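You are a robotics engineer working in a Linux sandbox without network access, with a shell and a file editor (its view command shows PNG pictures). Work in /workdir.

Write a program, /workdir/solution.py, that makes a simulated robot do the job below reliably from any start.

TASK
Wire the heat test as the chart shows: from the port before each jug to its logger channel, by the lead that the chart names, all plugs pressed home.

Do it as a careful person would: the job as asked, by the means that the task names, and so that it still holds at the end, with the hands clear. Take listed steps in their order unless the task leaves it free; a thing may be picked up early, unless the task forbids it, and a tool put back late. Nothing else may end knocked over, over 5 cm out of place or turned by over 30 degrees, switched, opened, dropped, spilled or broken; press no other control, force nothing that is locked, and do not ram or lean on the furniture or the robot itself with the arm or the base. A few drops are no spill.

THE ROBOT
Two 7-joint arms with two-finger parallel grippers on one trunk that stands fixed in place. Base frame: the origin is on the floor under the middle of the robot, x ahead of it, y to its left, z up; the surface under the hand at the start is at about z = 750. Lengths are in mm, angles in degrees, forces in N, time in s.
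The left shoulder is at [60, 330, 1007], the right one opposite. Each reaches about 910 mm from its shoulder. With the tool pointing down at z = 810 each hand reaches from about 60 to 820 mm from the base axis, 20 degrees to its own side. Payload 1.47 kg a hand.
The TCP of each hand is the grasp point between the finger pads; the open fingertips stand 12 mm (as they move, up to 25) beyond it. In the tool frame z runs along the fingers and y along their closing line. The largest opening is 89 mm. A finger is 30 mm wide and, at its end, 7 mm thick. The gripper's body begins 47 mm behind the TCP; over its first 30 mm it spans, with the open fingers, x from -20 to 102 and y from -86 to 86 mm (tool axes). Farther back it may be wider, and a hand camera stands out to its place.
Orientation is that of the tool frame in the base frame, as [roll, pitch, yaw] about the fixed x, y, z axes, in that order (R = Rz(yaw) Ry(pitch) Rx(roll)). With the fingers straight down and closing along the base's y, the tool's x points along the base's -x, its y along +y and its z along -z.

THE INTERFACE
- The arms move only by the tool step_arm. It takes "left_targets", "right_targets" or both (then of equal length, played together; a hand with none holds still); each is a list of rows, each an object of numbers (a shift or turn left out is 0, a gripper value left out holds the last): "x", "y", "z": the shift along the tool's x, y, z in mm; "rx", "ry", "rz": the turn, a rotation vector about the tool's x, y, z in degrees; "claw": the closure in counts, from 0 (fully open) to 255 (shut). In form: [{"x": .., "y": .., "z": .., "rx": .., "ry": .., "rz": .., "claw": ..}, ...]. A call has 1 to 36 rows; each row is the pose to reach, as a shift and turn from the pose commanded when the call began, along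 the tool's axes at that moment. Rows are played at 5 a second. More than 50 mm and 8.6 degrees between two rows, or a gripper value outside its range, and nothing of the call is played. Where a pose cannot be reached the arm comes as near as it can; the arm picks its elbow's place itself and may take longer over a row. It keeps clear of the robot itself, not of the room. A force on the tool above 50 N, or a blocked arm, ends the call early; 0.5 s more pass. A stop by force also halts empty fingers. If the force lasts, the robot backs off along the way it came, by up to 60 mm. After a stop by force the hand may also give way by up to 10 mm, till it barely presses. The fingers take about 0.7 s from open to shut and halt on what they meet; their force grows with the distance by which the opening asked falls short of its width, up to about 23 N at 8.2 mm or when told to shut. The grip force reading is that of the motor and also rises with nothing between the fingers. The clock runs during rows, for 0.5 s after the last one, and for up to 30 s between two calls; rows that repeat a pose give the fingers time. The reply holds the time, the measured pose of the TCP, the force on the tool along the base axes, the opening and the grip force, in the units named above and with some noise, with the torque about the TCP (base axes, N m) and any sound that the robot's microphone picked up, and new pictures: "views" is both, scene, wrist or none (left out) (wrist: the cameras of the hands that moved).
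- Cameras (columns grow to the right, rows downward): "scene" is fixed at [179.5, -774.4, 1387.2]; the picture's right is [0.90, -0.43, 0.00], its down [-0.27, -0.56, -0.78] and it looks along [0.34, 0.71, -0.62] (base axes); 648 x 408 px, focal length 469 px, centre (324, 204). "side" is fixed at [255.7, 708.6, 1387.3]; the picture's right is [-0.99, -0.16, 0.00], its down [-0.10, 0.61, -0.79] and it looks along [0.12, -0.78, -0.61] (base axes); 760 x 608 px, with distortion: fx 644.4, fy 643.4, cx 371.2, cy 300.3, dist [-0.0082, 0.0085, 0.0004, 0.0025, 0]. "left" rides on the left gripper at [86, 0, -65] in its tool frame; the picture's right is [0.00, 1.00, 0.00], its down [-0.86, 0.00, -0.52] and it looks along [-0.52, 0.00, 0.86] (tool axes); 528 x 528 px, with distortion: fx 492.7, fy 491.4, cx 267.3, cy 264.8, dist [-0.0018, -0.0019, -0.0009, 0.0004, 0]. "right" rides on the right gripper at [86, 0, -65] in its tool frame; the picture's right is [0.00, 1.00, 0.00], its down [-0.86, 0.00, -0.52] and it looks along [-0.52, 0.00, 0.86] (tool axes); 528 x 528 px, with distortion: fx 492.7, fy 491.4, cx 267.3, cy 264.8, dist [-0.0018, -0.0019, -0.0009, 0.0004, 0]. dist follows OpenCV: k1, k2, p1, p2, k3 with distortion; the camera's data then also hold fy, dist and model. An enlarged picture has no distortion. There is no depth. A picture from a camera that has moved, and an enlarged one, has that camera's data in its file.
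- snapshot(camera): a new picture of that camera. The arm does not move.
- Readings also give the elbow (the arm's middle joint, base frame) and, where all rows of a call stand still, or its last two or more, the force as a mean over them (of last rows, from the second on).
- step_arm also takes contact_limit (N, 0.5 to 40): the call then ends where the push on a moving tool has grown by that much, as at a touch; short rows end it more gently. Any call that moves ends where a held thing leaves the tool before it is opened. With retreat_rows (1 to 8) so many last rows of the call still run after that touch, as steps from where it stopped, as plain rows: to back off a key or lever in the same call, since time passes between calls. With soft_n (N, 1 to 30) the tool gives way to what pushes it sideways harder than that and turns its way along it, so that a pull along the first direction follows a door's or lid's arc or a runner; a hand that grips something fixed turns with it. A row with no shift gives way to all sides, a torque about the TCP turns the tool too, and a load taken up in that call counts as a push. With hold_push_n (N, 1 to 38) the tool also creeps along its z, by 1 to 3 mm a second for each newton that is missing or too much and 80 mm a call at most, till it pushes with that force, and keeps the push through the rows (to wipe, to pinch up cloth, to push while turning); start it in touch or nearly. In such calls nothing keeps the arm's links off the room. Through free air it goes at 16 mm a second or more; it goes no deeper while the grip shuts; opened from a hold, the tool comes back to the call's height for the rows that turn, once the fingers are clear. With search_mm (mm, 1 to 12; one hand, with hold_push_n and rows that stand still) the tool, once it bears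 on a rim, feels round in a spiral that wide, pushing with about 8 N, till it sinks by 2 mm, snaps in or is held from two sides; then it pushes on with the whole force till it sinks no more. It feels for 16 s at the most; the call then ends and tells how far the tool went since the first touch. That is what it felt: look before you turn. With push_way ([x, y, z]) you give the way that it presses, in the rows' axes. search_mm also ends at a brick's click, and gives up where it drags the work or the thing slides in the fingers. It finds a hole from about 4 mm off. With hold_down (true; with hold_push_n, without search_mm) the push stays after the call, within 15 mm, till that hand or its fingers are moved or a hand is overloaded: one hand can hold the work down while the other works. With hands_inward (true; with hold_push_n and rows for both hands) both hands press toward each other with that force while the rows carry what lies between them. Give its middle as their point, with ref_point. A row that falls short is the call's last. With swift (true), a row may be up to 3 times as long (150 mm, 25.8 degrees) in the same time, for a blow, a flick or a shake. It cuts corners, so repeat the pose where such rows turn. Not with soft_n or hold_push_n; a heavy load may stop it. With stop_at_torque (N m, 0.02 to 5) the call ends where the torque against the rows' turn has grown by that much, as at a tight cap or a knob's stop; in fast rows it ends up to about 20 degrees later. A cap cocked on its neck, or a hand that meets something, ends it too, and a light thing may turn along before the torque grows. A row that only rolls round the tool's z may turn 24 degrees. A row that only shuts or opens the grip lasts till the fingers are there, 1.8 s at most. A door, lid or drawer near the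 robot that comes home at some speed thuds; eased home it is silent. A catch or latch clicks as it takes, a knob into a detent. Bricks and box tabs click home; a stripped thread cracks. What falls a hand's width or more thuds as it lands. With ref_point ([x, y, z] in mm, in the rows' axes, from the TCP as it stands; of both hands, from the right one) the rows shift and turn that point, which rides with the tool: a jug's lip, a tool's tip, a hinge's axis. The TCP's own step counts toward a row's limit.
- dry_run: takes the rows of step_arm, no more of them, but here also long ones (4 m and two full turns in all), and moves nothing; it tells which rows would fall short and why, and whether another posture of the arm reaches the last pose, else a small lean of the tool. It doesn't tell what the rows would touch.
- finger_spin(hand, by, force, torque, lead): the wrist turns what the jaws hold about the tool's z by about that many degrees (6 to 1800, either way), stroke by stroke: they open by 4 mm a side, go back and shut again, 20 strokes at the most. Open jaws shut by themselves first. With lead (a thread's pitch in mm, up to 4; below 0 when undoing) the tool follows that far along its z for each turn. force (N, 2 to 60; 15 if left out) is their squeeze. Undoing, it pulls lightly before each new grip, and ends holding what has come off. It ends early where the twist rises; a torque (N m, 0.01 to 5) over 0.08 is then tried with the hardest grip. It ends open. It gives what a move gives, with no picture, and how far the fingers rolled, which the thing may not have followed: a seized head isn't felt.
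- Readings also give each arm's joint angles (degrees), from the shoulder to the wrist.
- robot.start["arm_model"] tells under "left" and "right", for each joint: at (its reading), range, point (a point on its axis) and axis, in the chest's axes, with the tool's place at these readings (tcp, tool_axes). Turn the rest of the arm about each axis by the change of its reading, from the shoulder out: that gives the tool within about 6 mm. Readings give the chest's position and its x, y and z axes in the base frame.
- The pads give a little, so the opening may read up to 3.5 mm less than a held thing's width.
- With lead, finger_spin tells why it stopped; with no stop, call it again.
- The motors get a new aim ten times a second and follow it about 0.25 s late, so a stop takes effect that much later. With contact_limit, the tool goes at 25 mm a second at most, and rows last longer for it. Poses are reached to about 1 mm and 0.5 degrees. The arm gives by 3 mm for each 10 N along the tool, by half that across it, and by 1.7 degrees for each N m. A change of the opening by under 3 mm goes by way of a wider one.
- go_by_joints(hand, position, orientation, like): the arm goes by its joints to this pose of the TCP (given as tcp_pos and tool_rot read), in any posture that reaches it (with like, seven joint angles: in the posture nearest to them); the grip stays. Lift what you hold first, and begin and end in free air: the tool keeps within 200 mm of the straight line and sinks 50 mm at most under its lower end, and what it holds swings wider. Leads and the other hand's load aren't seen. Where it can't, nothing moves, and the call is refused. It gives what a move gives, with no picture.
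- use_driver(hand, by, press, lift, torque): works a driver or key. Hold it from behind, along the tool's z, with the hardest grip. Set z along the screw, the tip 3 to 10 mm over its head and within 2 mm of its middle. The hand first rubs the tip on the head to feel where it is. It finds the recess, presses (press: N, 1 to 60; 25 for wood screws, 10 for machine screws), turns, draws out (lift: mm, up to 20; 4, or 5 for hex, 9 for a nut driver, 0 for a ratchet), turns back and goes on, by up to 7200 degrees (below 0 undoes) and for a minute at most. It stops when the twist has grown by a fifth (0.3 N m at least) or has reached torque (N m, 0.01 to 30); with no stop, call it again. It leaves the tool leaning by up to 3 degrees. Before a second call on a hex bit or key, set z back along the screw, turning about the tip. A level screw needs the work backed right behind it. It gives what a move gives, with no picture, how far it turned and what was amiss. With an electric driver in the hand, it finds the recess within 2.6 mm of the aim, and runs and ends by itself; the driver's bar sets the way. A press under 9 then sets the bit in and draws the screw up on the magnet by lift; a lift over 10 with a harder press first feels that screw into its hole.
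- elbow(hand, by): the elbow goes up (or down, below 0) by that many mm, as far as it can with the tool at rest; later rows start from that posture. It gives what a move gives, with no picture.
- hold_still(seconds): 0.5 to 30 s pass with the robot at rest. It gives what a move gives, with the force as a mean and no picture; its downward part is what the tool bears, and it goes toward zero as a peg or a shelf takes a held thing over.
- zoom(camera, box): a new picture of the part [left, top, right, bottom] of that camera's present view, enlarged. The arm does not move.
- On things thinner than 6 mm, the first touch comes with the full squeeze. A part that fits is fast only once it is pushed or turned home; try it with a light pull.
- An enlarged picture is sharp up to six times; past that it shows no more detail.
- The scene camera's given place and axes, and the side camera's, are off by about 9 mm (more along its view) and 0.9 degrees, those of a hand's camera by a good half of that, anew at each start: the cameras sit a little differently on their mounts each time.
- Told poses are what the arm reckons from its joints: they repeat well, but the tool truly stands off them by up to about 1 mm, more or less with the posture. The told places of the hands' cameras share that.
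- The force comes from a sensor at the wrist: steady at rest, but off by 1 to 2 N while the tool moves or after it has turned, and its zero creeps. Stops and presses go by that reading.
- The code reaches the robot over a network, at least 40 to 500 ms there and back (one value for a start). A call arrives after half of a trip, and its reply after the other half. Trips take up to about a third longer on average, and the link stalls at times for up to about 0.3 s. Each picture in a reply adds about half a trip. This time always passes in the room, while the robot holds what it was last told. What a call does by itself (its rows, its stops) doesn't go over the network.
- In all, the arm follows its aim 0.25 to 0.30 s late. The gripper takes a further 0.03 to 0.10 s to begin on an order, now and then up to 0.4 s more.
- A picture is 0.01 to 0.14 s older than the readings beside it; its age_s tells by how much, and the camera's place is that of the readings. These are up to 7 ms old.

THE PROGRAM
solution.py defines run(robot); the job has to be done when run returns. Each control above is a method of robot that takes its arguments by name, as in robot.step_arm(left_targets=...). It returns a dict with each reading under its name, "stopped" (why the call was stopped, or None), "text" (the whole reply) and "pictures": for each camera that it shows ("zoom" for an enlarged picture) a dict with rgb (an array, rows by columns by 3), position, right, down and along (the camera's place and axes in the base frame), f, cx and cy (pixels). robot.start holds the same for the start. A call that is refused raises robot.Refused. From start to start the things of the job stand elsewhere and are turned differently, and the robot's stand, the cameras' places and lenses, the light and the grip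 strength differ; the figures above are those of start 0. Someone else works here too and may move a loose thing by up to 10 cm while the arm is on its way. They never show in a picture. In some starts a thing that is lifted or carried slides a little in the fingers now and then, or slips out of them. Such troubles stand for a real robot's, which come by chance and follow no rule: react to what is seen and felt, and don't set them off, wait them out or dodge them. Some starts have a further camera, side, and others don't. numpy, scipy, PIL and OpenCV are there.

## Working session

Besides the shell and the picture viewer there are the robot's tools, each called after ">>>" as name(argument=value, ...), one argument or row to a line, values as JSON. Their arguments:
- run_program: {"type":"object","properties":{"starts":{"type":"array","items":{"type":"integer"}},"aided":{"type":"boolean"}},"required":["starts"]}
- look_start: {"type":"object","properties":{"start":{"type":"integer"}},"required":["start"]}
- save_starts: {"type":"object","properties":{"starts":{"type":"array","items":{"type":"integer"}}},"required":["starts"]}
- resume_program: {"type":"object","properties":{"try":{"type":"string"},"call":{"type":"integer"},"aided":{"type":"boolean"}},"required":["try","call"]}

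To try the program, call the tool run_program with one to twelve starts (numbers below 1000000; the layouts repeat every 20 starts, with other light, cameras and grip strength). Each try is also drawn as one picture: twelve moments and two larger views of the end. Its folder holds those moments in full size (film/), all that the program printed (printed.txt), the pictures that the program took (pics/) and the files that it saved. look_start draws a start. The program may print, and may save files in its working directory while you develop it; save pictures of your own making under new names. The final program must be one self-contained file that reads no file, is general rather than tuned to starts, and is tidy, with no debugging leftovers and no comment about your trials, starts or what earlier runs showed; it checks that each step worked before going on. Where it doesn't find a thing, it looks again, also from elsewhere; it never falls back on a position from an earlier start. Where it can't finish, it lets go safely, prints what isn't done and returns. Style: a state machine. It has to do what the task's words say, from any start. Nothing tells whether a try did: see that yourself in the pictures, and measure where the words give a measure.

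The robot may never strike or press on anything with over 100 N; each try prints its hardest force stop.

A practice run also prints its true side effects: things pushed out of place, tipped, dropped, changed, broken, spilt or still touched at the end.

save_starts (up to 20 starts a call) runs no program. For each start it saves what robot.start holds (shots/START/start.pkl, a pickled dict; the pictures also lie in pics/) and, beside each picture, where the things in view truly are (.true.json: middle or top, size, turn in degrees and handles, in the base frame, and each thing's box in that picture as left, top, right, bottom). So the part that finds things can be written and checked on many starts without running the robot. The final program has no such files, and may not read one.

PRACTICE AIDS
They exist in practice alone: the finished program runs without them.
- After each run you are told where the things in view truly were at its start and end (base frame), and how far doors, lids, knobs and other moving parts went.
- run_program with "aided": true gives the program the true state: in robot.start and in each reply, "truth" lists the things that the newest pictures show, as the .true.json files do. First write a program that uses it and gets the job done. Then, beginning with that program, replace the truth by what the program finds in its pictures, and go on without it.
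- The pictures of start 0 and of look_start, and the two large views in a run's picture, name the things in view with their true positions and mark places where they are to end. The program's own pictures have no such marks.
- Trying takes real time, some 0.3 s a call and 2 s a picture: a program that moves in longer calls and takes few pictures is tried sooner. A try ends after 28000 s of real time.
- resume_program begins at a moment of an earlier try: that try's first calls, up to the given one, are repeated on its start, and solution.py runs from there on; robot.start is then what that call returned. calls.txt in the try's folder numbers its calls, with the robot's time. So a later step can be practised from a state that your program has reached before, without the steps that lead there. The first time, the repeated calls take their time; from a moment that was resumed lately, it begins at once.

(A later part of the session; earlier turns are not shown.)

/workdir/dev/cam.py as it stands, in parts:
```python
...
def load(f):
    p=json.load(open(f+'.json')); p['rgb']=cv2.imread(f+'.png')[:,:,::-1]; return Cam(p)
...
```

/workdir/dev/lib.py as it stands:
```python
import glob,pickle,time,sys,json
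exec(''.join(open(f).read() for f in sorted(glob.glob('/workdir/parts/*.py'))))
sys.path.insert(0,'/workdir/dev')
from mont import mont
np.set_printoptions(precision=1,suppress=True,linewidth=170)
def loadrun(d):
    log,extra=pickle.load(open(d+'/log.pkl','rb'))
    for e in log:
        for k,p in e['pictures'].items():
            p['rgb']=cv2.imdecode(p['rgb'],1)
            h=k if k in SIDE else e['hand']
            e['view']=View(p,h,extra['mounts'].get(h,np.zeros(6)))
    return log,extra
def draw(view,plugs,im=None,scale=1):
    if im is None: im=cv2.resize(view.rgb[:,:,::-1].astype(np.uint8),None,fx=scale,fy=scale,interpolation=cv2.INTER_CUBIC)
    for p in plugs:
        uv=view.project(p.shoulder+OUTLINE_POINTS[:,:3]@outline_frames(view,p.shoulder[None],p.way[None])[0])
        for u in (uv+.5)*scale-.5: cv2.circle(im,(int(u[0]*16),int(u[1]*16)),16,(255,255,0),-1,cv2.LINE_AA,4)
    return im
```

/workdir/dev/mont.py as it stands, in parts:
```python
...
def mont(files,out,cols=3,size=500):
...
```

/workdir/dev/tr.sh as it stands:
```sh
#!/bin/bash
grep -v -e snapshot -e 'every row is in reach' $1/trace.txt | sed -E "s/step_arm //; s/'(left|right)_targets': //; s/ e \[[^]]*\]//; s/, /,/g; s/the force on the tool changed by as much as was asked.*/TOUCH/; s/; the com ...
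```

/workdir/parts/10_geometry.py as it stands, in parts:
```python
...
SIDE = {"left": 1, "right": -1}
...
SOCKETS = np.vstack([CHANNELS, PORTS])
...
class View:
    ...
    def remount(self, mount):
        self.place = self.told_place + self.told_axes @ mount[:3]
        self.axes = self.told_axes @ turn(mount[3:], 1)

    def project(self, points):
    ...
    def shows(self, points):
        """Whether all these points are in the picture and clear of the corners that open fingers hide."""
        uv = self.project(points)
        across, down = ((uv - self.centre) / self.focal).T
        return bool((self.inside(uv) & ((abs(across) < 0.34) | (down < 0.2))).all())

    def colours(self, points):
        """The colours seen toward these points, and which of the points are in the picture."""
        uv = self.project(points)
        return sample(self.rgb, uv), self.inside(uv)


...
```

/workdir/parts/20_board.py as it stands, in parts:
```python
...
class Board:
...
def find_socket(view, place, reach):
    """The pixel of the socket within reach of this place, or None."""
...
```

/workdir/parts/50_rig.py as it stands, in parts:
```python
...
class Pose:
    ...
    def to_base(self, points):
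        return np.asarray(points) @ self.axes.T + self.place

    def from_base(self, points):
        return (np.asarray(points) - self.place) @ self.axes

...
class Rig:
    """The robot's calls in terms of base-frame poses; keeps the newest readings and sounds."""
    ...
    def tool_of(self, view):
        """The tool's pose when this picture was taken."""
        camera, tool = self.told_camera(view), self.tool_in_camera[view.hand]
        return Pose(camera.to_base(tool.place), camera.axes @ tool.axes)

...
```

```bash
cd /workdir; cat runs/008_start14/printed.txt | head -30; dev/tr.sh runs/008_start14 260 | grep -e '==' -e hold_push -e contact_limit -e held -e expect | sed -E 's/ q \[[^]]*\]//'
```

```text
purple right True [ 0.8 -0.2 14.4] []
purple left True [ 1.3 -2.1 -0. ] ['snap']
orange right False [ 1.7  3.5 12. ] []
orange left True [ 1.2 -2.  -0.1] ['snap']
white left False [ 1.7 -2.5 -1. ] ['snap']
white right True [ 3.9  2.5 18.8] []
yellow left False [12.  -5.2 19.4] []
yellow right True [ 2.  -0.2 13.3] []
== purple right
33 right {12,'contact_limit': 3} t 58.1 [533.1,-327.4,777.4] [179.9,-45.1,-91.3] F [-0.1,-0.1,0.4] w 23.6 ["stopped in row 12 (right hand): TOUCH
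   expect [-9.4  0.  18.3]
   held [-8.8  2.  19.2] 44.5 1.03 (array([0.1,1.3,1.3]),94) 14.8
   held [-8.9  2.9 19.8] 42.2 0.86 (array([-1.3, 2.4, 0.7]),5) 14.8
41 right {6,'contact_limit': 6} t 71.5 [573.8,-304.6,844.0] [179.7,44.6,-145.3] F [1.6,1.0,0.4] w 14.8 
42 right {14,'hold_push_n': 20} t 75.3 [574.2,-305.4,834.4] [179.9,45.5,-144.7] F [-7.2,-2.1,19.7] w 14.8 
== purple left
59 left {12,'contact_limit': 3} t 103.7 [533.7,145.3,778.4] [179.8,-45.1,87.8] F [-0.4,0.0,0.6] w 24.0 ["stopped in row 12 (left hand): TOUCH
   expect [-9.1 -0.  20.3]
   held [-8.5  1.7 21.5] 44.5 1.02 (array([ 1. ,-1.2,-0.9]),91) 14.8
   held [-7.9  1.5 20.9] 43.0 0.93 (array([-0. , 1.6, 0.4]),2) 14.8
67 left {6,'contact_limit': 6} t 117.3 [599.6,-24.8,861.5] [-179.9,44.2,150.1] F [0.5,-2.4,0.5] w 14.8 
68 left {14,'hold_push_n': 20} t 121.1 [600.1,-24.9,837.6] [-179.8,45.2,150.2] F [-6.7,-0.8,16.4] w 14.8 ['heard: snap']
== orange right
85 right {12,'contact_limit': 3} t 148.2 [467.6,-216.8,778.0] [179.6,-45.0,-91.1] F [-0.2,0.1,0.3] w 24.0 ["stopped in row 12 (right hand): TOUCH
   expect [-9.1  0.  19.6]
   held [-9.2  2.3 19.7] 47.4 1.04 (array([-0.1, 1.6, 0. ]),90) 14.8
   held [-9.3  2.5 19.8] 41.3 0.95 (array([-0.5, 2.4, 1.1]),6) 14.8
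93 right {5,'contact_limit': 6} t 161.6 [573.7,-197.3,849.5] [180.0,48.8,-144.8] F [-1.1,0.5,0.2] w 14.8 ["stopped in row 4 (right hand): TOUCH
94 right {5,'hold_push_n': 12,'search_mm': 5} t 166.5 [571.0,-196.8,828.8] [-179.3,54.2,-144.1] F [-0.5,1.0,1.6] w 14.8 ['stopped in row 5 (right hand): it sank and bears again,or is held from two sides']
95 right {14,'hold_push_n': 20} t 170.3 [572.6,-196.1,827.9] [-178.7,55.5,-143.5] F [-7.7,-1.7,20.1] w 14.8 
== orange left
112 left {12,'contact_limit': 3} t 198.1 [485.1,251.1,778.3] [-179.7,-45.0,102.7] F [-0.2,-0.4,0.5] w 23.6 ["stopped in row 12 (left hand): TOUCH
   expect [-9.7  0.  19.4]
   held [-9.2  1.6 20. ] 45.5 1.02 (array([ 0.4,-0. ,-0.6]),90) 14.8
   held [-9.   1.4 20.1] 43.3 1.07 (array([-0.2, 1.2, 0.3]),1) 14.8
120 left {6,'contact_limit': 6} t 211.7 [599.5,65.0,860.0] [179.8,43.9,150.0] F [0.5,-2.6,0.6] w 14.8 
121 left {14,'hold_push_n': 20} t 215.5 [599.8,64.8,836.3] [179.3,45.0,149.6] F [-7.4,2.7,19.7] w 14.8 ['heard: snap']
== white left
138 left {12,'contact_limit': 3} t 244.3 [430.8,198.6,778.6] [-179.8,-45.2,90.7] F [-0.2,-0.3,0.3] w 24.0 ["stopped in row 12 (left hand): TOUCH
   expect [-10.   -0.   19.3]
   held [-8.9  1.7 19.6] 45.9 0.89 (array([ 0.6,-0.7, 0. ]),90) 15.1
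   held [-9.1  1.9 19.8] 43.9 0.54 (array([0.8,1.7,0.9]),3) 15.1
146 left {6,'contact_limit': 6} t 257.5 [572.8,158.0,850.3] [-179.9,43.5,145.2] F [0.7,0.1,0.7] w 14.8 ["stopped in row 5 (left hand): TOUCH
147 left {5,'hold_push_n': 12,'search_mm': 5} t 269.8 [573.1,159.1,829.8] [-178.5,45.3,143.1] F [0.6,-1.4,0.5] w 14.8 ['stopped in row 5 (left hand): it sank and bears again,or is held from two sides']
148 left {14,'hold_push_n': 20} t 273.5 [573.4,157.9,818.5] [-178.9,46.3,142.7] F [-8.7,2.9,19.1] w 14.8 ['heard: snap']
== white right
165 right {12,'contact_limit': 3} t 301.2 [446.2,-281.7,777.7] [-179.8,-45.0,-106.0] F [-0.1,-0.1,0.4] w 24.0 ["stopped in row 12 (right hand): TOUCH
   expect [-9.3  0.  18.7]
   held [-9.2  2.5 18.7] 47.5 0.92 (array([-0.4, 2. , 0.9]),90) 14.8
   held [-8.9  2.5 18.6] 45.0 0.57 (array([-1.3, 2. , 0.6]),2) 14.8
173 right {5,'contact_limit': 6} t 314.2 [599.9,-73.5,859.0] [-179.9,43.5,-149.6] F [0.0,-1.7,0.2] w 14.8 
174 right {14,'hold_push_n': 20} t 317.9 [603.2,-71.2,853.9] [-179.3,45.5,-149.2] F [-3.0,-3.5,19.6] w 14.8 
== yellow left
191 left {12,'contact_limit': 3} t 345.8 [389.8,320.7,778.5] [179.6,-45.1,89.8] F [-0.2,-0.2,0.5] w 24.0 ["stopped in row 12 (left hand): TOUCH
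   expect [-10.1   0.   20. ]
   held [-9.3  1.5 20.5] 44.6 1.06 (array([ 0.4,-0.6,-0.3]),90) 14.8
   held [-9.   1.4 20.7] 40.0 1.01 (array([-0.2, 0.7, 0.6]),3) 14.8
199 left {6,'contact_limit': 6} t 359.1 [572.0,269.0,849.9] [179.7,46.3,145.0] F [0.0,-0.4,0.6] w 14.8 ["stopped in row 5 (left hand): TOUCH
200 left {5,'hold_push_n': 12,'search_mm': 5} t 376.7 [576.7,271.1,844.9] [-179.9,46.8,142.1] F [-1.3,-0.4,5.6] w 14.8 
201 left {14,'hold_push_n': 20} t 380.5 [582.7,265.0,838.9] [179.1,48.2,141.0] F [4.6,-6.4,18.0] w 14.8 
== yellow right
218 right {12,'contact_limit': 3} t 407.4 [415.7,-154.3,777.7] [179.6,-44.9,-113.0] F [-0.2,0.3,0.4] w 24.0 ["stopped in row 12 (right hand): TOUCH
   expect [-9.9 -0.  18.2]
   held [-8.8  2.6 19.8] 45.8 0.92 (array([0.2,1.4,0.5]),90) 14.8
   held [-8.9  2.7 19.9] 43.7 0.91 (array([-0.8, 1.6,-0.2]),2) 14.8
226 right {5,'contact_limit': 6} t 421.5 [600.0,15.6,859.8] [-179.5,44.4,-149.7] F [-0.6,-2.0,0.1] w 14.8 
227 right {14,'hold_push_n': 20} t 425.3 [601.1,16.0,849.3] [-179.8,45.9,-149.9] F [-6.8,-3.9,19.5] w 14.8 
```

```bash
cd /workdir; cat dev/mont.py; cat > dev/a1.py <<'E'
exec(open('dev/lib.py').read())
for s in (0,3,14,9):
    log,ex=loadrun(f'runs/008_start{s}')
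    print(s,ex['board'],{k:np.round(v,2) for k,v in ex['mounts'].items()})
    T={}
    for e in log:
        for t in e['truth'] or []:
            if 'plug' not in t['name']: T[t['name']]=t
    if s==0:
        for t in T.values(): print({k:v for k,v in t.items() if k!='box'})
log,ex=loadrun('runs/008_start14')
ims=[e['view'].rgb[:,:,::-1].astype(np.uint8) for e in log if e['tag'] in('held','in')]
ims=[ims[i] for i in (0,1,2,15,16,17)]
cv2.imwrite('v/m.png',np.vstack([np.hstack(ims[:3]),np.hstack(ims[3:])]))
E
python3 dev/a1.py
```

```text
import sys,cv2,numpy as np,os
def mont(files,out,cols=3,size=500):
    ims=[]
    for f in files:
        im=cv2.imread(f) if isinstance(f,str) else f
        s=size/max(im.shape[:2]); im=cv2.resize(im,None,fx=s,fy=s,interpolation=cv2.INTER_AREA if s<1 else cv2.INTER_CUBIC)
        if isinstance(f,str): cv2.putText(im,os.path.basename(f)[:-4],(4,14),0,.5,(0,0,255),1)
        ims.append(im)
    h=max(i.shape[0] for i in ims); w=max(i.shape[1] for i in ims)
    ims=[np.pad(i,((0,h-i.shape[0]),(0,w-i.shape[1]),(0,0))) for i in ims]
    while len(ims)%cols: ims.append(ims[0]*0)
    cv2.imwrite(out,np.vstack([np.hstack(ims[j:j+cols]) for j in range(0,len(ims),cols)]))
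if __name__=='__main__':
    mont(sys.argv[3:],'/workdir/v/m.png',int(sys.argv[1]),int(sys.argv[2]))
0 (array([467.5, -69.4, 750.9]), np.float64(0.08271537351727741)) {'left': array([-1.2,  0.2,  6.1,  0.3, -0.3,  0.1]), 'right': array([ 0.8, -2.1,  7.7,  0.6, -0.2, -0.3])}
{'name': 'yellow lead', 'centre': [435.0, 68.0, 823.0], 'corners': [[439.0, 205.0, 826.0], [468.0, -25.0, 842.0], [479.0, -13.0, 886.0], [439.0, 205.0, 826.0]], 'top_z': 894.0}
{'name': 'white lead', 'centre': [445.0, -38.0, 828.0], 'corners': [[393.0, -26.0, 772.0], [409.0, -94.0, 797.0], [510.0, -75.0, 881.0], [440.0, 95.0, 837.0]], 'top_z': 892.0}
{'name': 'orange lead', 'centre': [435.0, -98.0, 822.0], 'corners': [[440.0, -235.0, 828.0], [440.0, -235.0, 828.0], [487.0, -16.0, 888.0], [468.0, 5.0, 842.0]], 'top_z': 889.0}
{'name': 'purple lead', 'centre': [463.0, -198.0, 827.0], 'corners': [[439.0, -345.0, 826.0], [439.0, -345.0, 826.0], [491.0, -103.0, 887.0], [468.0, -85.0, 842.0]], 'top_z': 888.0}
{'name': 'wiring chart', 'centre': [841.0, -95.0, 926.0], 'size': [420.0, 218.0, 352.0], 'yaw': -89.0, 'tilt': 0, 'foot_top_z': [750.0, 1102.0]}
{'name': 'brass guide bush', 'centre': [600.0, 610.0, 763.0], 'size': [24.0, 24.0, 26.0], 'yaw': -90.0, 'tilt': 0, 'foot_top_z': [750.0, 776.0]}
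{'name': 'grey spacer', 'centre': [595.0, 740.0, 772.0], 'size': [25.0, 25.0, 45.0], 'yaw': -90.0, 'tilt': 0, 'foot_top_z': [750.0, 795.0]}
3 (array([ 566.8, -119. ,  749.6]), np.float64(0.06703338902258878)) {'left': array([-4.7,  1.8,  1.5, -0.5,  0.2, -0.7]), 'right': array([ 1. , -0.6,  4.7,  0.1, -0. , -0.4])}
14 (array([617.2, -18.5, 748.5]), np.float64(0.13074438088673462)) {'left': array([-1.1,  6.2, -4. ,  0.1, -0.3,  0.1]), 'right': array([ 1.4, -0.6, -1.8,  0.2, -0.4,  0.4])}
9 (array([467. ,  31.1, 750.2]), np.float64(-0.0026403578259714443)) {'left': array([ 4. , -2.2,  7.3,  0.6, -1. , -0.6]), 'right': array([ 2. , -1.1, -0.4, -0.1, -0.1,  0.5])}
```

View /workdir/v/m.png

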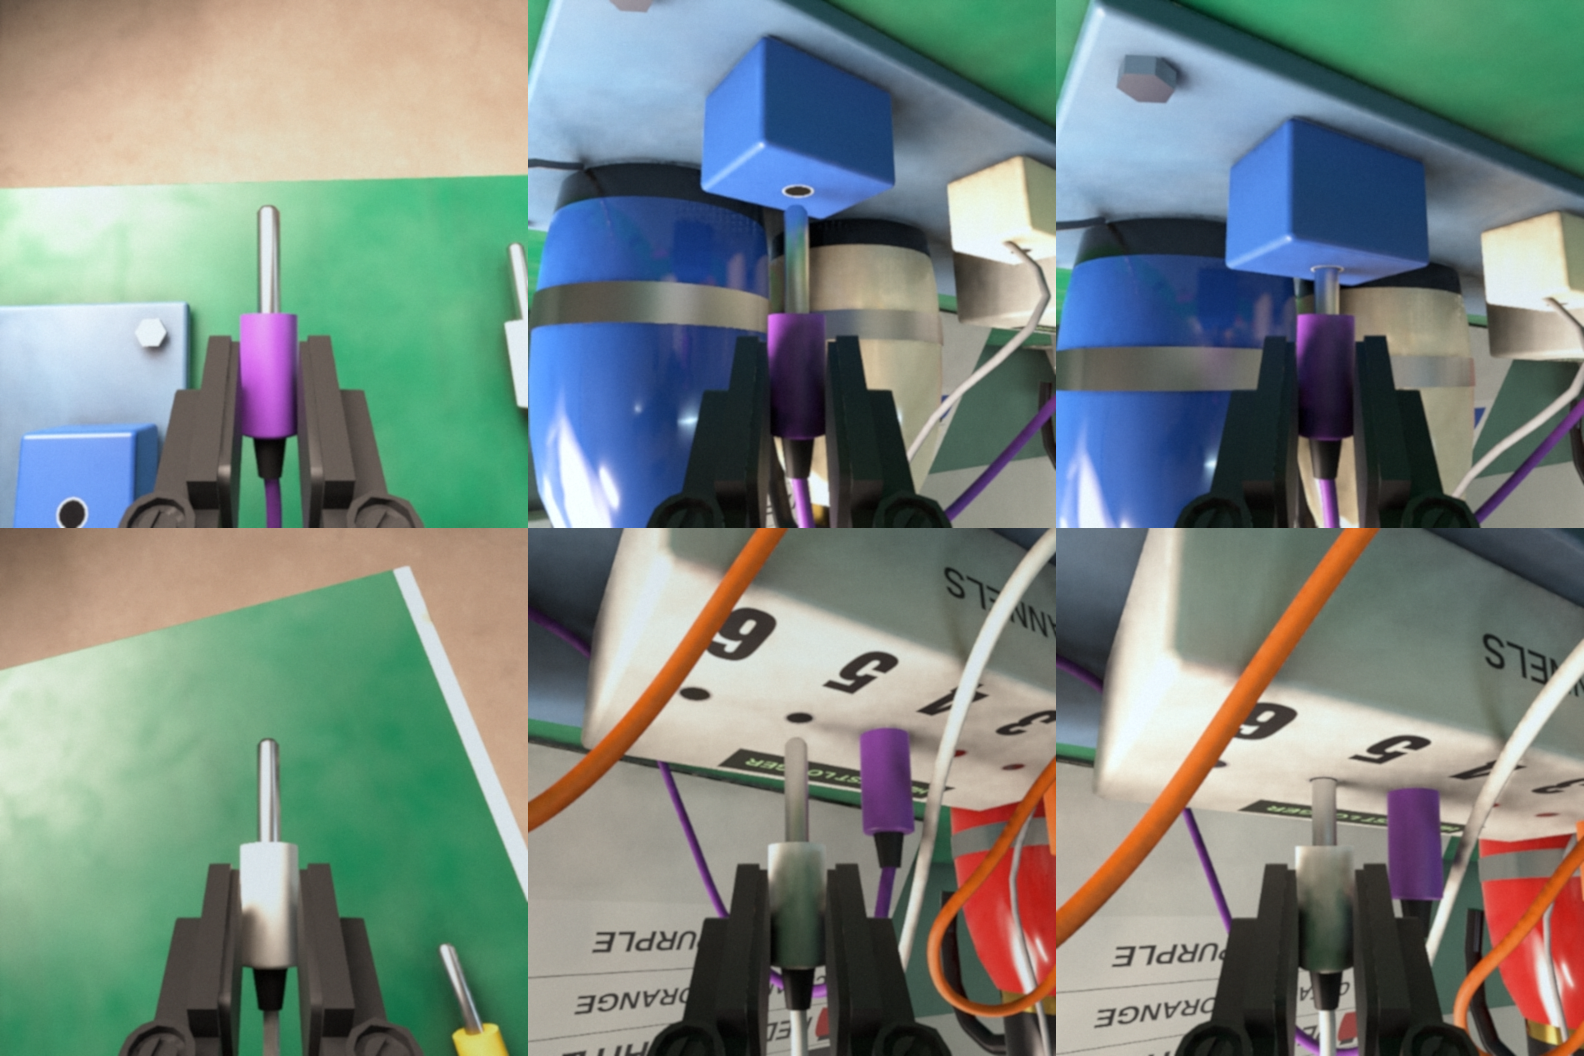

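```bash
cd /workdir; cat > dev/a1.py <<'E'
exec(open('dev/lib.py').read())
for s in (0,3,14,9):
    log,ex=loadrun(f'runs/008_start{s}')
    b=Board(*ex['board']); print(s,b)
    T=[t for t in log[-1]['truth'] if 'plug' in t['name']]
    for t in T: print('   ',t['name'],t['centre'],b.from_base(t['centre']),t['tilt'])
E
python3 dev/a1.py; cat runs/008_start9/printed.txt;  dev/tr.sh runs/008_start9 260 | grep -e '==' -e hold_push -e "contact_limit': 6" -e held -e expect | sed -E 's/ q \[[^]]*\]//' | cut -c1-170
```

```text
0 Board(origin=array([467.5, -69.4, 750.9]), yaw=np.float64(0.08271537351727741))
    yellow plug [439.0, 205.0, 793.0] [-28.1 274.4  42.1] 0
    yellow plug [467.0, -25.0, 809.0] [-0.5 44.4 58.1] 1
    white plug [439.0, 95.0, 804.0] [-28.3 164.4  53.1] 1
    white plug [467.0, -115.0, 813.0] [ -0.6 -45.6  62.1] 1
    orange plug [467.0, 5.0, 809.0] [-0.4 74.4 58.1] 1
    orange plug [439.0, -235.0, 795.0] [ -28.8 -165.6   44.1] 0
    purple plug [467.0, -85.0, 809.0] [ -0.5 -15.6  58.1] 1
    purple plug [439.0, -345.0, 793.0] [ -28.9 -275.6   42.1] 0
3 Board(origin=array([ 566.8, -119. ,  749.6]), yaw=np.float64(0.06703338902258878))
    yellow plug [539.0, 155.0, 793.0] [-27.5 274.   43.4] 1
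    yellow plug [567.0, -75.0, 821.0] [ 0.2 44.  71.4] 1
    white plug [539.0, 45.0, 793.0] [-27.6 164.   43.4] 0
    white plug [567.0, -165.0, 821.0] [  0.1 -46.   71.4] 1
    orange plug [567.0, -45.0, 809.0] [ 0.3 74.  59.4] 0
    orange plug [539.0, -285.0, 793.0] [ -28.  -166.    43.4] 0
    purple plug [567.0, -135.0, 809.0] [  0.2 -16.   59.4] 1
    purple plug [539.0, -395.0, 793.0] [ -28.1 -276.    43.4] 0
14 Board(origin=array([617.2, -18.5, 748.5]), yaw=np.float64(0.13074438088673462))
    yellow plug [569.0, 335.0, 758.0] [-47.4 353.6   9.5] 89
    yellow plug [617.0, 25.0, 822.0] [-0.1 43.5 73.5] 0
    white plug [589.0, 145.0, 793.0] [-27.8 163.6  44.5] 0
    white plug [618.0, -65.0, 826.0] [  0.7 -46.5  77.5] 1
    orange plug [617.0, 55.0, 809.0] [-0.  73.5 60.5] 1
    orange plug [589.0, -185.0, 804.0] [ -28.6 -166.4   55.5] 0
    purple plug [617.0, -35.0, 809.0] [ -0.2 -16.5  60.5] 1
    purple plug [589.0, -295.0, 806.0] [ -28.8 -276.4   57.5] 1
9 Board(origin=array([467. ,  31.1, 750.2]), yaw=np.float64(-0.0026403578259714443))
    yellow plug [397.0, 335.0, 767.0] [-70.  303.9  16.8] 63
    yellow plug [467.0, 75.0, 809.0] [ 0.  43.9 58.8] 1
    white plug [477.0, 255.0, 765.0] [ 10.  223.9  14.8] 90
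    white plug [467.0, -15.0, 809.0] [  0.  -46.1  58.8] 1
    orange plug [467.0, 105.0, 809.0] [ 0.  73.9 58.8] 1
    orange plug [439.0, -135.0, 806.0] [ -28.  -166.1   55.8] 0
    purple plug [280.0, 182.0, 758.0] [-187.   150.9    7.8] 90
    purple plug [439.0, -245.0, 805.0] [ -28.  -276.1   54.8] 0
purple right True [1.9 0.  8.9] []
purple left False [ 8.3 -4.1 22.5] []
orange right True [2.1 0.5 9.1] []
orange left True [ 1.5 -2.2 -1.4] ['snap']
white left False [11.5 -2.8 16.9] []
white right True [ 0.7 -0.1 -2.2] ['snap']
yellow left False [ -6.2 -10.2  -4.1] []
yellow right True [ 0.7 -0.7 -2.4] ['snap']
== purple right
   expect [-8.7  0.  19.4]
   held [-8.3  0.6 20.2] 45.7 1.07 (array([1.2,0.8,0.5]),91) 14.8
   held [-8.1  0.7 20. ] 43.9 0.83 (array([ 0. , 1.3,-0.3]),3) 14.8
45 right {5,'contact_limit': 6} t 66.4 [423.6,-255.0,847.3] [-179.8,42.9,-144.8] F [1.0,-0.5,0.2] w 14.8 
46 right {14,'hold_push_n': 20} t 69.8 [424.2,-255.5,831.8] [-179.8,43.9,-144.7] F [-6.9,-1.3,19.6] w 14.8 
== purple left
   expect [-9.6 -0.  20.4]
   held [-8.6  2.8 21.4] 45.9 1.01 (array([ 2.9,-1.3,-0. ]),90) 14.8
   held [-8.7  2.8 21.6] 44.1 0.88 (array([2. ,1.4,0.1]),2) 14.8
71 left {5,'contact_limit': 6} t 99.9 [449.1,27.3,868.3] [179.9,43.9,150.2] F [0.1,0.5,1.1] w 14.8 ["stopped in row 5 (left hand): TOUCH
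72 left {5,'hold_push_n': 12,'search_mm': 5} t 117.2 [454.3,27.3,864.1] [-179.3,44.3,146.9] F [-0.5,-2.2,8.3] w 15.1 
73 left {14,'hold_push_n': 20} t 120.7 [457.1,24.4,861.6] [-179.3,45.4,146.9] F [2.5,-4.4,18.1] w 14.8 
== orange right
   expect [-8.6  0.  19.1]
   held [-8.   0.2 20.3] 46.3 1.06 (array([1.3,0.3,0.9]),90) 14.8
   held [-8.1  0.1 20.4] 44.8 1.06 (array([ 0.3, 0.5,-0.3]),3) 14.8
98 right {5,'contact_limit': 6} t 150.5 [423.3,-145.1,846.6] [179.8,42.4,-144.8] F [-0.7,1.4,0.7] w 14.8 
99 right {14,'hold_push_n': 20} t 153.9 [424.9,-144.8,832.5] [-179.9,43.4,-144.6] F [-7.2,-3.1,21.1] w 14.8 
== orange left
   expect [-10.4   0.   19.9]
   held [-10.3   2.9  20.8] 46.0 1.05 (array([ 2.9,-0.4,-1.2]),90) 14.8
   held [-10.    3.   20.6] 44.0 1.04 (array([1.8,0.9,1. ]),1) 14.8
124 left {6,'contact_limit': 6} t 183.2 [447.8,115.9,861.5] [-179.6,44.0,150.1] F [0.8,-2.2,-0.2] w 14.8 
125 left {14,'hold_push_n': 20} t 186.6 [449.7,115.1,836.3] [-179.5,44.9,150.1] F [-4.9,-1.2,20.2] w 14.8 ['heard: snap']
== white left
   expect [-9.2 -0.  20.3]
   held [-8.9  3.8 21.3] 45.8 0.95 (array([ 2.8,-0.3,-0.7]),90) 15.1
   held [-8.6  3.5 21.1] 44.1 0.65 (array([1.8,1.6,0.5]),3) 15.1
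150 left {5,'contact_limit': 6} t 215.0 [423.0,208.0,852.3] [-180.0,43.2,145.1] F [0.3,0.5,0.3] w 14.8 ["stopped in row 5 (left hand): TOUCH
151 left {5,'hold_push_n': 12,'search_mm': 5} t 232.2 [427.4,210.1,847.6] [179.8,43.4,143.6] F [-0.2,-0.4,6.7] w 14.8 
152 left {14,'hold_push_n': 20} t 235.6 [433.0,206.2,839.9] [179.8,44.9,143.2] F [5.0,-6.0,17.6] w 14.8 
== white right
   expect [-9.6  0.  19.5]
   held [-8.6  0.1 20.5] 45.4 0.96 (array([ 1.3,-0.4,-0.1]),90) 14.8
   held [-8.9  0.1 20.7] 43.1 0.65 (array([ 0.3, 0.9,-0.3]),2) 14.8
177 right {5,'contact_limit': 6} t 264.8 [449.4,-24.0,861.7] [179.8,44.6,-150.1] F [0.9,-0.6,0.3] w 14.8 
178 right {14,'hold_push_n': 20} t 268.2 [449.4,-24.6,836.1] [179.8,45.6,-150.3] F [-3.3,-3.7,19.2] w 14.8 ['heard: snap']
== yellow left
   expect [-10.1   0.   20.4]
   held [-9.7  3.  21.3] 44.5 1.08 (array([ 3.4,-0.8,-1.6]),91) 14.8
   held [-9.5  2.9 21.4] 41.9 0.92 (array([2.9,1.4,0.7]),1) 14.8
204 left {5,'contact_limit': 6} t 301.5 [421.7,317.9,851.1] [-179.7,44.4,144.9] F [-0.2,-0.4,1.4] w 14.8 ["stopped in row 5 (left hand): TOUCH
205 left {5,'hold_push_n': 12,'search_mm': 5} t 319.8 [414.8,309.6,819.8] [-179.1,43.7,144.3] F [-0.1,-0.1,1.0] w 14.8 ['stopped in row 5 (left hand): it sank and bears a
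206 left {14,'hold_push_n': 20} t 323.2 [415.7,308.9,818.6] [-179.4,44.4,144.0] F [-3.4,-0.4,20.4] w 14.8 
== yellow right
   expect [-9.2  0.  20. ]
   held [-8.7  0.4 21.4] 45.0 1.11 (array([ 0.9, 0.3,-0.4]),90) 14.8
   held [-8.6  0.  21.3] 43.6 1.1 (array([ 0.8, 0. ,-0.1]),2) 14.8
231 right {6,'contact_limit': 6} t 352.2 [449.9,65.6,862.1] [-179.5,43.5,-149.8] F [1.3,0.5,0.2] w 14.8 
232 right {14,'hold_push_n': 20} t 355.6 [449.4,65.2,836.9] [-179.7,44.5,-150.2] F [-5.8,-3.6,17.7] w 14.8 ['heard: snap']
```

```bash
cd /workdir; dev/tr.sh runs/008_start9 260 | sed -n '/== orange right/,/== orange left/p' | cut -c1-200 | head -22;  dev/tr.sh runs/008_start14 260 | sed -n '/== yellow left/,/== yellow right/p' | cut -c1-200 | sed -n 8,20p; grep -n "stopped in row" runs/008_start14/trace.txt | head -1 | sed -E 's/.*stopped/stopped/'
```

```text
== orange right
81 go_by_joints right {} t 131.6 [307.6,-187.8,1050.5] [-180.0,-31.4,-90.1] F [-0.5,-0.1,0.3] w 88.8 q [-27,-46,54,126,6,94,105] 
82 right {1} t 133.2 [307.3,-188.4,1050.4] [-180.0,-31.2,-90.2] F [-0.3,-0.1,0.5] w 88.8 q [-27,-46,54,126,6,94,105] 
   found [ 317.5 -245.3  757.4] 1.21 (array([1.5,1.7,0.6]),90)
85 right {6} t 135.6 [316.5,-214.1,853.2] [179.8,-45.0,-88.9] F [-0.3,0.1,0.5] w 45.1 q [-44,-43,90,143,8,68,119] 
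   near 1.13 (array([1.2,1.3,0.7]),90)
88 right {3} t 137.1 [317.6,-213.2,799.7] [-179.8,-45.1,-90.3] F [-0.2,0.1,0.4] w 24.4 q [-54,-45,103,143,12,61,121] 
   near 1.14 (array([1.3,0.9,0.7]),90)
90 right {12,'contact_limit': 3} t 140.6 [317.6,-213.7,778.0] [-179.8,-45.0,-90.2] F [0.0,0.1,0.5] w 24.4 q [-57,-46,108,143,15,58,121] ["stopped in row 12 (right hand): TOUCH
91 right {1} t 141.6 [317.4,-213.7,778.2] [-179.8,-45.1,-89.8] F [-0.6,0.1,0.7] w 14.8 q [-57,-46,108,143,15,58,121] 
   expect [-8.6  0.  19.1]
92 right {3} t 142.8 [317.3,-198.8,829.1] [-179.8,-45.0,-89.7] F [-0.3,0.2,0.2] w 14.8 q [-49,-44,98,141,11,66,121] 
   held [-8.   0.2 20.3] 46.3 1.06 (array([1.3,0.3,0.9]),90) 14.8
95 right {20} t 147.7 [423.2,-145.6,861.9] [179.6,42.5,-145.5] F [0.2,0.0,-0.5] w 14.8 q [-18,-16,53,154,127,13,60] 
   held [-8.1  0.1 20.4] 44.8 1.06 (array([ 0.3, 0.5,-0.3]),3) 14.8
97 right {2} t 148.9 [423.3,-144.9,856.0] [-179.8,42.2,-145.1] F [-0.1,0.3,-0.5] w 14.8 q [-21,-14,56,153,131,12,56] 
98 right {5,'contact_limit': 6} t 150.5 [423.3,-145.1,846.6] [179.8,42.4,-144.8] F [-0.7,1.4,0.7] w 14.8 q [-24,-12,58,153,134,13,51] 
99 right {14,'hold_push_n': 20} t 153.9 [424.9,-144.8,832.5] [-179.9,43.4,-144.6] F [-7.2,-3.1,21.1] w 14.8 q [-33,-9,65,152,144,15,38] 
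101 right {1} t 156.3 [423.7,-145.4,832.2] [-179.9,43.6,-144.6] F [-0.1,0.1,0.1] w 21.6 q [-33,-10,64,153,144,15,39] 
102 right {9} t 158.7 [401.2,-162.2,970.2] [-179.9,42.4,-144.7] F [0.1,-0.2,-0.1] w 21.6 q [0,-45,31,165,69,26,119] 
104 right {7} t 160.9 [257.6,-94.2,1168.8] [-179.8,-1.0,-140.1] F [0.1,0.0,0.2] w 88.5 q [-13,-41,36,108,23,106,162] 
106 go_by_joints right {} t 163.3 [363.2,-651.2,1052.0] [179.9,-21.0,-120.2] F [0.3,-0.2,0.3] w 88.8 q [-40,-10,4,117,-21,72,90] ['heard: rip']
   near 1.12 (array([ 0.5,-0.2, 0.8]),90)
191 left {12,'contact_limit': 3} t 345.8 [389.8,320.7,778.5] [179.6,-45.1,89.8] F [-0.2,-0.2,0.5] w 24.0 q [-78,-43,108,147,1,41,116] ["stopped in row 12 (left hand): TOUCH
192 left {1} t 347.2 [389.6,320.8,778.6] [179.6,-45.1,89.8] F [-0.7,0.0,0.5] w 14.8 q [-78,-43,108,147,1,41,116] 
   expect [-10.1   0.   20. ]
193 left {3} t 348.7 [389.5,305.7,827.6] [179.6,-45.1,89.8] F [-0.1,-0.1,-0.3] w 14.8 q [-67,-40,97,146,-1,50,114] 
   held [-9.3  1.5 20.5] 44.6 1.06 (array([ 0.4,-0.6,-0.3]),90) 14.8
196 left {20} t 354.9 [571.2,269.0,857.6] [-179.9,46.0,145.2] F [0.5,-2.7,1.3] w 14.8 q [-34,10,39,135,102,16,52] 
   held [-9.   1.4 20.7] 40.0 1.01 (array([-0.2, 0.7, 0.6]),3) 14.8
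198 left {2} t 357.1 [570.9,269.1,853.7] [-179.8,46.0,145.3] F [0.4,-2.3,1.4] w 14.8 q [-34,11,39,135,103,16,50] 
199 left {6,'contact_limit': 6} t 359.1 [572.0,269.0,849.9] [179.7,46.3,145.0] F [0.0,-0.4,0.6] w 14.8 q [-33,12,39,135,106,16,47] ["stopped in row 5 (left hand): TOUCH
200 left {5,'hold_push_n': 12,'search_mm': 5} t 376.7 [576.7,271.1,844.9] [-179.9,46.8,142.1] F [-1.3,-0.4,5.6] w 14.8 q [-33,13,37,134,101,19,48] 
201 left {14,'hold_push_n': 20} t 380.5 [582.7,265.0,838.9] [179.1,48.2,141.0] F [4.6,-6.4,18.0] w 14.8 q [-32,16,36,132,105,19,42] 
203 left {1} t 383.4 [582.2,265.0,839.0] [179.1,48.1,141.0] F [-0.5,0.0,0.3] w 21.6 q [-32,15,36,132,105,19,42] 
stopped in row 12 (right hand): the force on the tool changed by as much as was asked; the commanded pose now lies on the row's line, as far along as "]
```

```bash
cd /workdir; cat > dev/a1.py <<'E'
exec(open('dev/lib.py').read())
rows=[]
for s in (0,9):
    log,ex=loadrun(f'runs/008_start{s}')
    for h in SIDE:
        V=[e['view'] for e in log if e['tag'] in('cal',) and e['hand']==h]
        im=np.max([v.rgb for v in V],0)[330:,:,::-1]
        im=(255*(im/255)**.6).astype(np.uint8)
        im=np.hstack([im[:,:110],im[:,-110:]])
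        rows.append(cv2.resize(im,None,fx=3,fy=3,interpolation=cv2.INTER_CUBIC))
cv2.imwrite('v/m.png',np.vstack([np.hstack(rows[:2]),np.hstack(rows[2:])]))
E
python3 dev/a1.py
```

```text
(no output)
```

View /workdir/v/m.png

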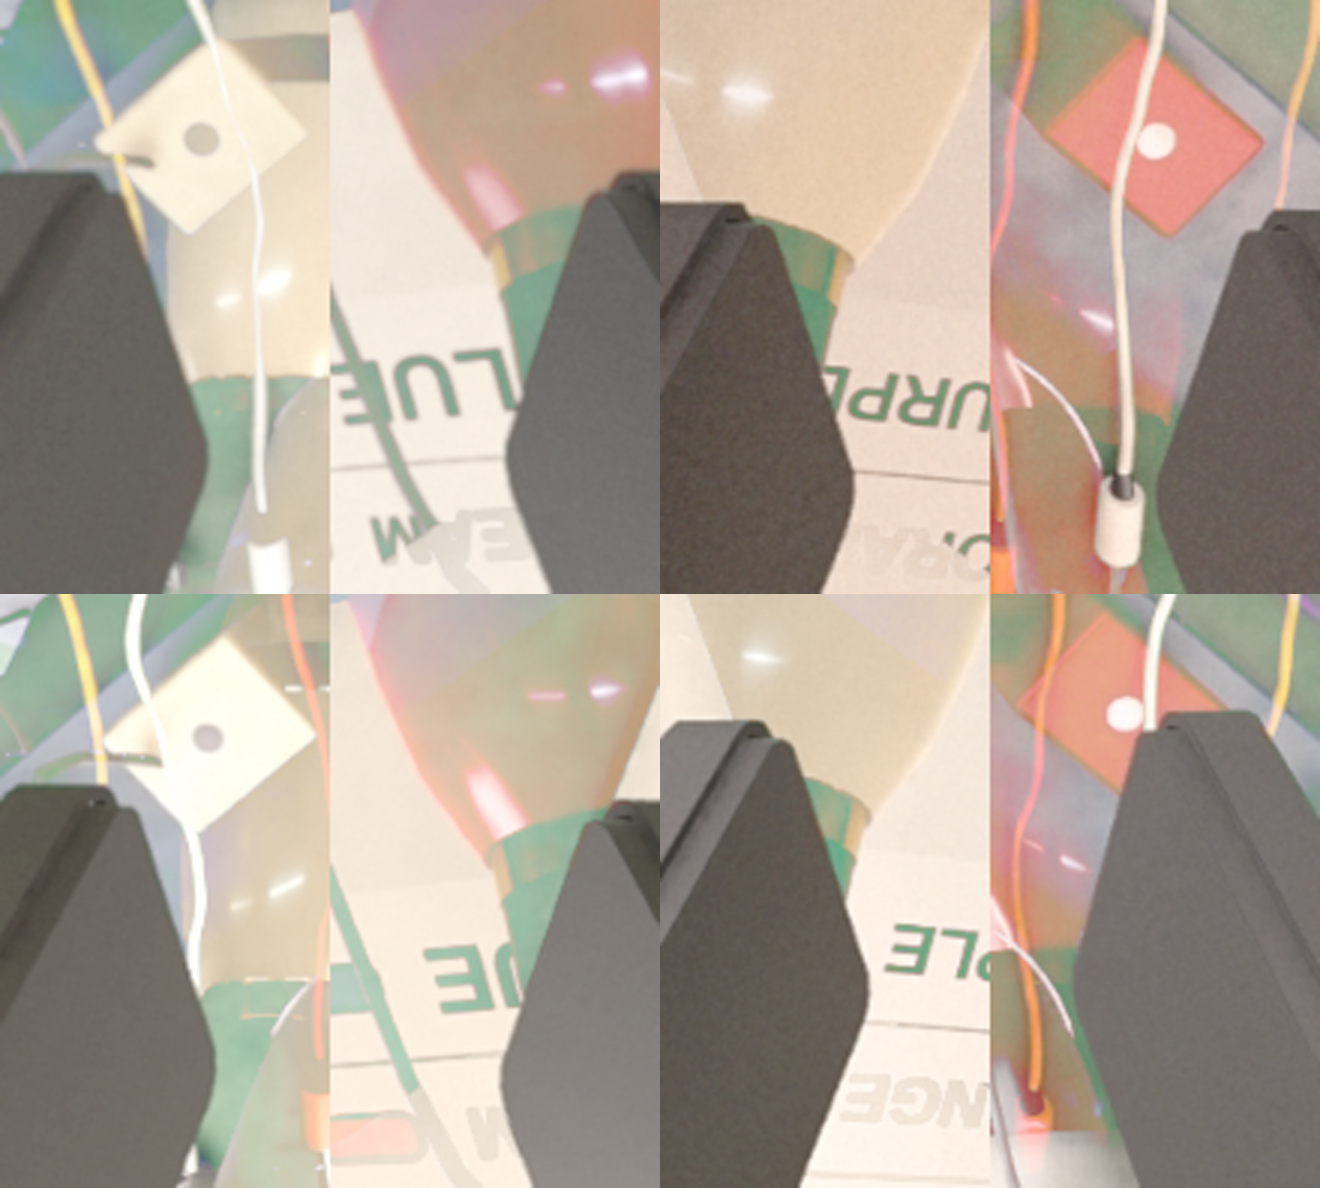

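```bash
cd /workdir; cat > dev/a2.py <<'E'
exec(open('dev/lib.py').read())
TRUE={0:(467,-70),3:(567,-120),14:(617,-20),9:(467,30)}
out={}
ims=[]
for s,(bx,by) in TRUE.items():
    log,ex=loadrun(f'runs/008_start{s}')
    S=Board(np.array([bx,by,750.]),0).to_base(SOCKETS)
    st=pickle.load(open(f'shots/{s}/start.pkl','rb'))
    class R: start=st
    rig=Rig(R)
    for h in SIDE:
        E=[e for e in log if e['hand']==h and e['tag'] in('cal','plugs','held','near')]
        sight=[(e['view'],k,uv) for e in E for k in range(10) if e['view'].shows(S[k:k+1]) and (uv:=find_socket(e['view'],S[k],5)) is not None]
        def res(p):
            for e in E: e['view'].remount(p[:6])
            return np.array([(v.project(S[k]+p[6:])-uv)/v.focal*np.linalg.norm(S[k]-v.place) for v,k,uv in sight]).ravel()
        f=least_squares(lambda p:np.r_[res(p),p[6:]*[2,5,1]],np.r_[ex['mounts'][h],0,0,0],loss='soft_l1',f_scale=.5)
        r=res(f.x); print(s,h,len(sight),np.round(f.x,2).tolist(),'was',ex['mounts'][h],'med',round(np.median(abs(r)),2),E[0]['view'].focal,E[0]['view'].centre)
        N=[e for e in E if e['tag']=='near' and e['reading'][h+'_width']>40]
        out[s,h]=dict(mount=f.x[:6],near=[(e['pictures'][h],rig.tool_of(e['view']).place,rig.tool_of(e['view']).axes,e['reading'][h+'_width']) for e in N])
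        v=N[0]['view']; T=rig.tool_of(v)
        # rectify on plane x=15
        ys=np.arange(-40,40,.1); zs=np.arange(30,-10,-.1)
        G=np.dstack([np.full((len(zs),len(ys)),15.),*np.meshgrid(ys,zs)])
        im=v.colours(T.to_base(G))[0][:,:,::-1]; im=(255*(im/255)**.6).astype(np.uint8).copy()
        for y in(-29.5,-22.5,0,22.5,29.5): im[::4,int((y+40)*10)]=(0,0,255)
        for z in(25,6): im[int((30-z)*10),::4]=(0,0,255)
        ims.append(im); print([n[3] for n in out[s,h]['near']])
pickle.dump(out,open('dev/fing.pkl','wb'))
mont(ims,'v/m.png',2,800)
E
python3 dev/a2.py
```

```text
0 left 40 [-0.72, -0.56, 7.44, 0.26, -0.41, 0.15, 0.19, 0.68, -0.03] was [-1.2  0.2  6.1  0.3 -0.3  0.1] med 0.19 [492.7 491.4] [266.8 264.3]
[44.9, 44.4, 44.9, 45.5]
0 right 30 [0.82, -2.04, 7.87, 0.66, -0.31, -0.2, 0.46, -0.02, 0.87] was [ 0.8 -2.1  7.7  0.6 -0.2 -0.3] med 0.11 [492.7 491.4] [266.8 264.3]
[45.3, 44.9, 44.9, 44.9]
3 left 41 [-6.09, -0.07, 1.37, -0.79, 0.26, -0.56, -0.75, 0.11, -0.37] was [-4.7  1.7  1.5 -0.5  0.2 -0.7] med 0.13 [492.7 491.4] [266.8 264.3]
[45.3, 45.6, 45.0, 45.3]
3 right 28 [1.01, -0.85, 4.01, 0.09, -0.13, -0.39, 0.19, 0.19, -0.42] was [ 1.  -0.6  4.7  0.1 -0.  -0.4] med 0.24 [492.7 491.4] [266.8 264.3]
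[45.0, 45.0, 44.3, 45.3]
14 left 38 [-3.57, 4.85, -4.78, -0.19, -0.24, 0.31, -1.65, 0.01, -0.48] was [-1.1  6.2 -4.   0.1 -0.3  0.1] med 0.15 [492.7 491.4] [266.8 264.3]
[44.9, 44.9, 44.9, 44.9]
14 right 34 [-1.84, -3.19, -0.66, -0.08, 0.04, 0.38, 0.0, 0.68, -1.56] was [ 1.4 -0.6 -1.8  0.2 -0.4  0.4] med 0.24 [492.7 491.4] [266.8 264.3]
[44.9, 44.9, 44.9, 44.9]
9 left 43 [0.8, -3.15, 6.89, 0.32, -0.67, -0.53, -0.01, -0.14, 0.31] was [ 4.  -2.2  7.3  0.5 -1.  -0.6] med 0.27 [492.7 491.4] [266.8 264.3]
[45.1, 44.5, 44.5, 44.5]
9 right 35 [1.95, -0.29, 0.27, 0.06, -0.18, 0.57, 0.83, 1.07, -0.55] was [ 2.  -1.1 -0.4 -0.1 -0.1  0.5] med 0.12 [492.7 491.4] [266.8 264.3]
[44.8, 45.1, 44.8, 45.6]
```

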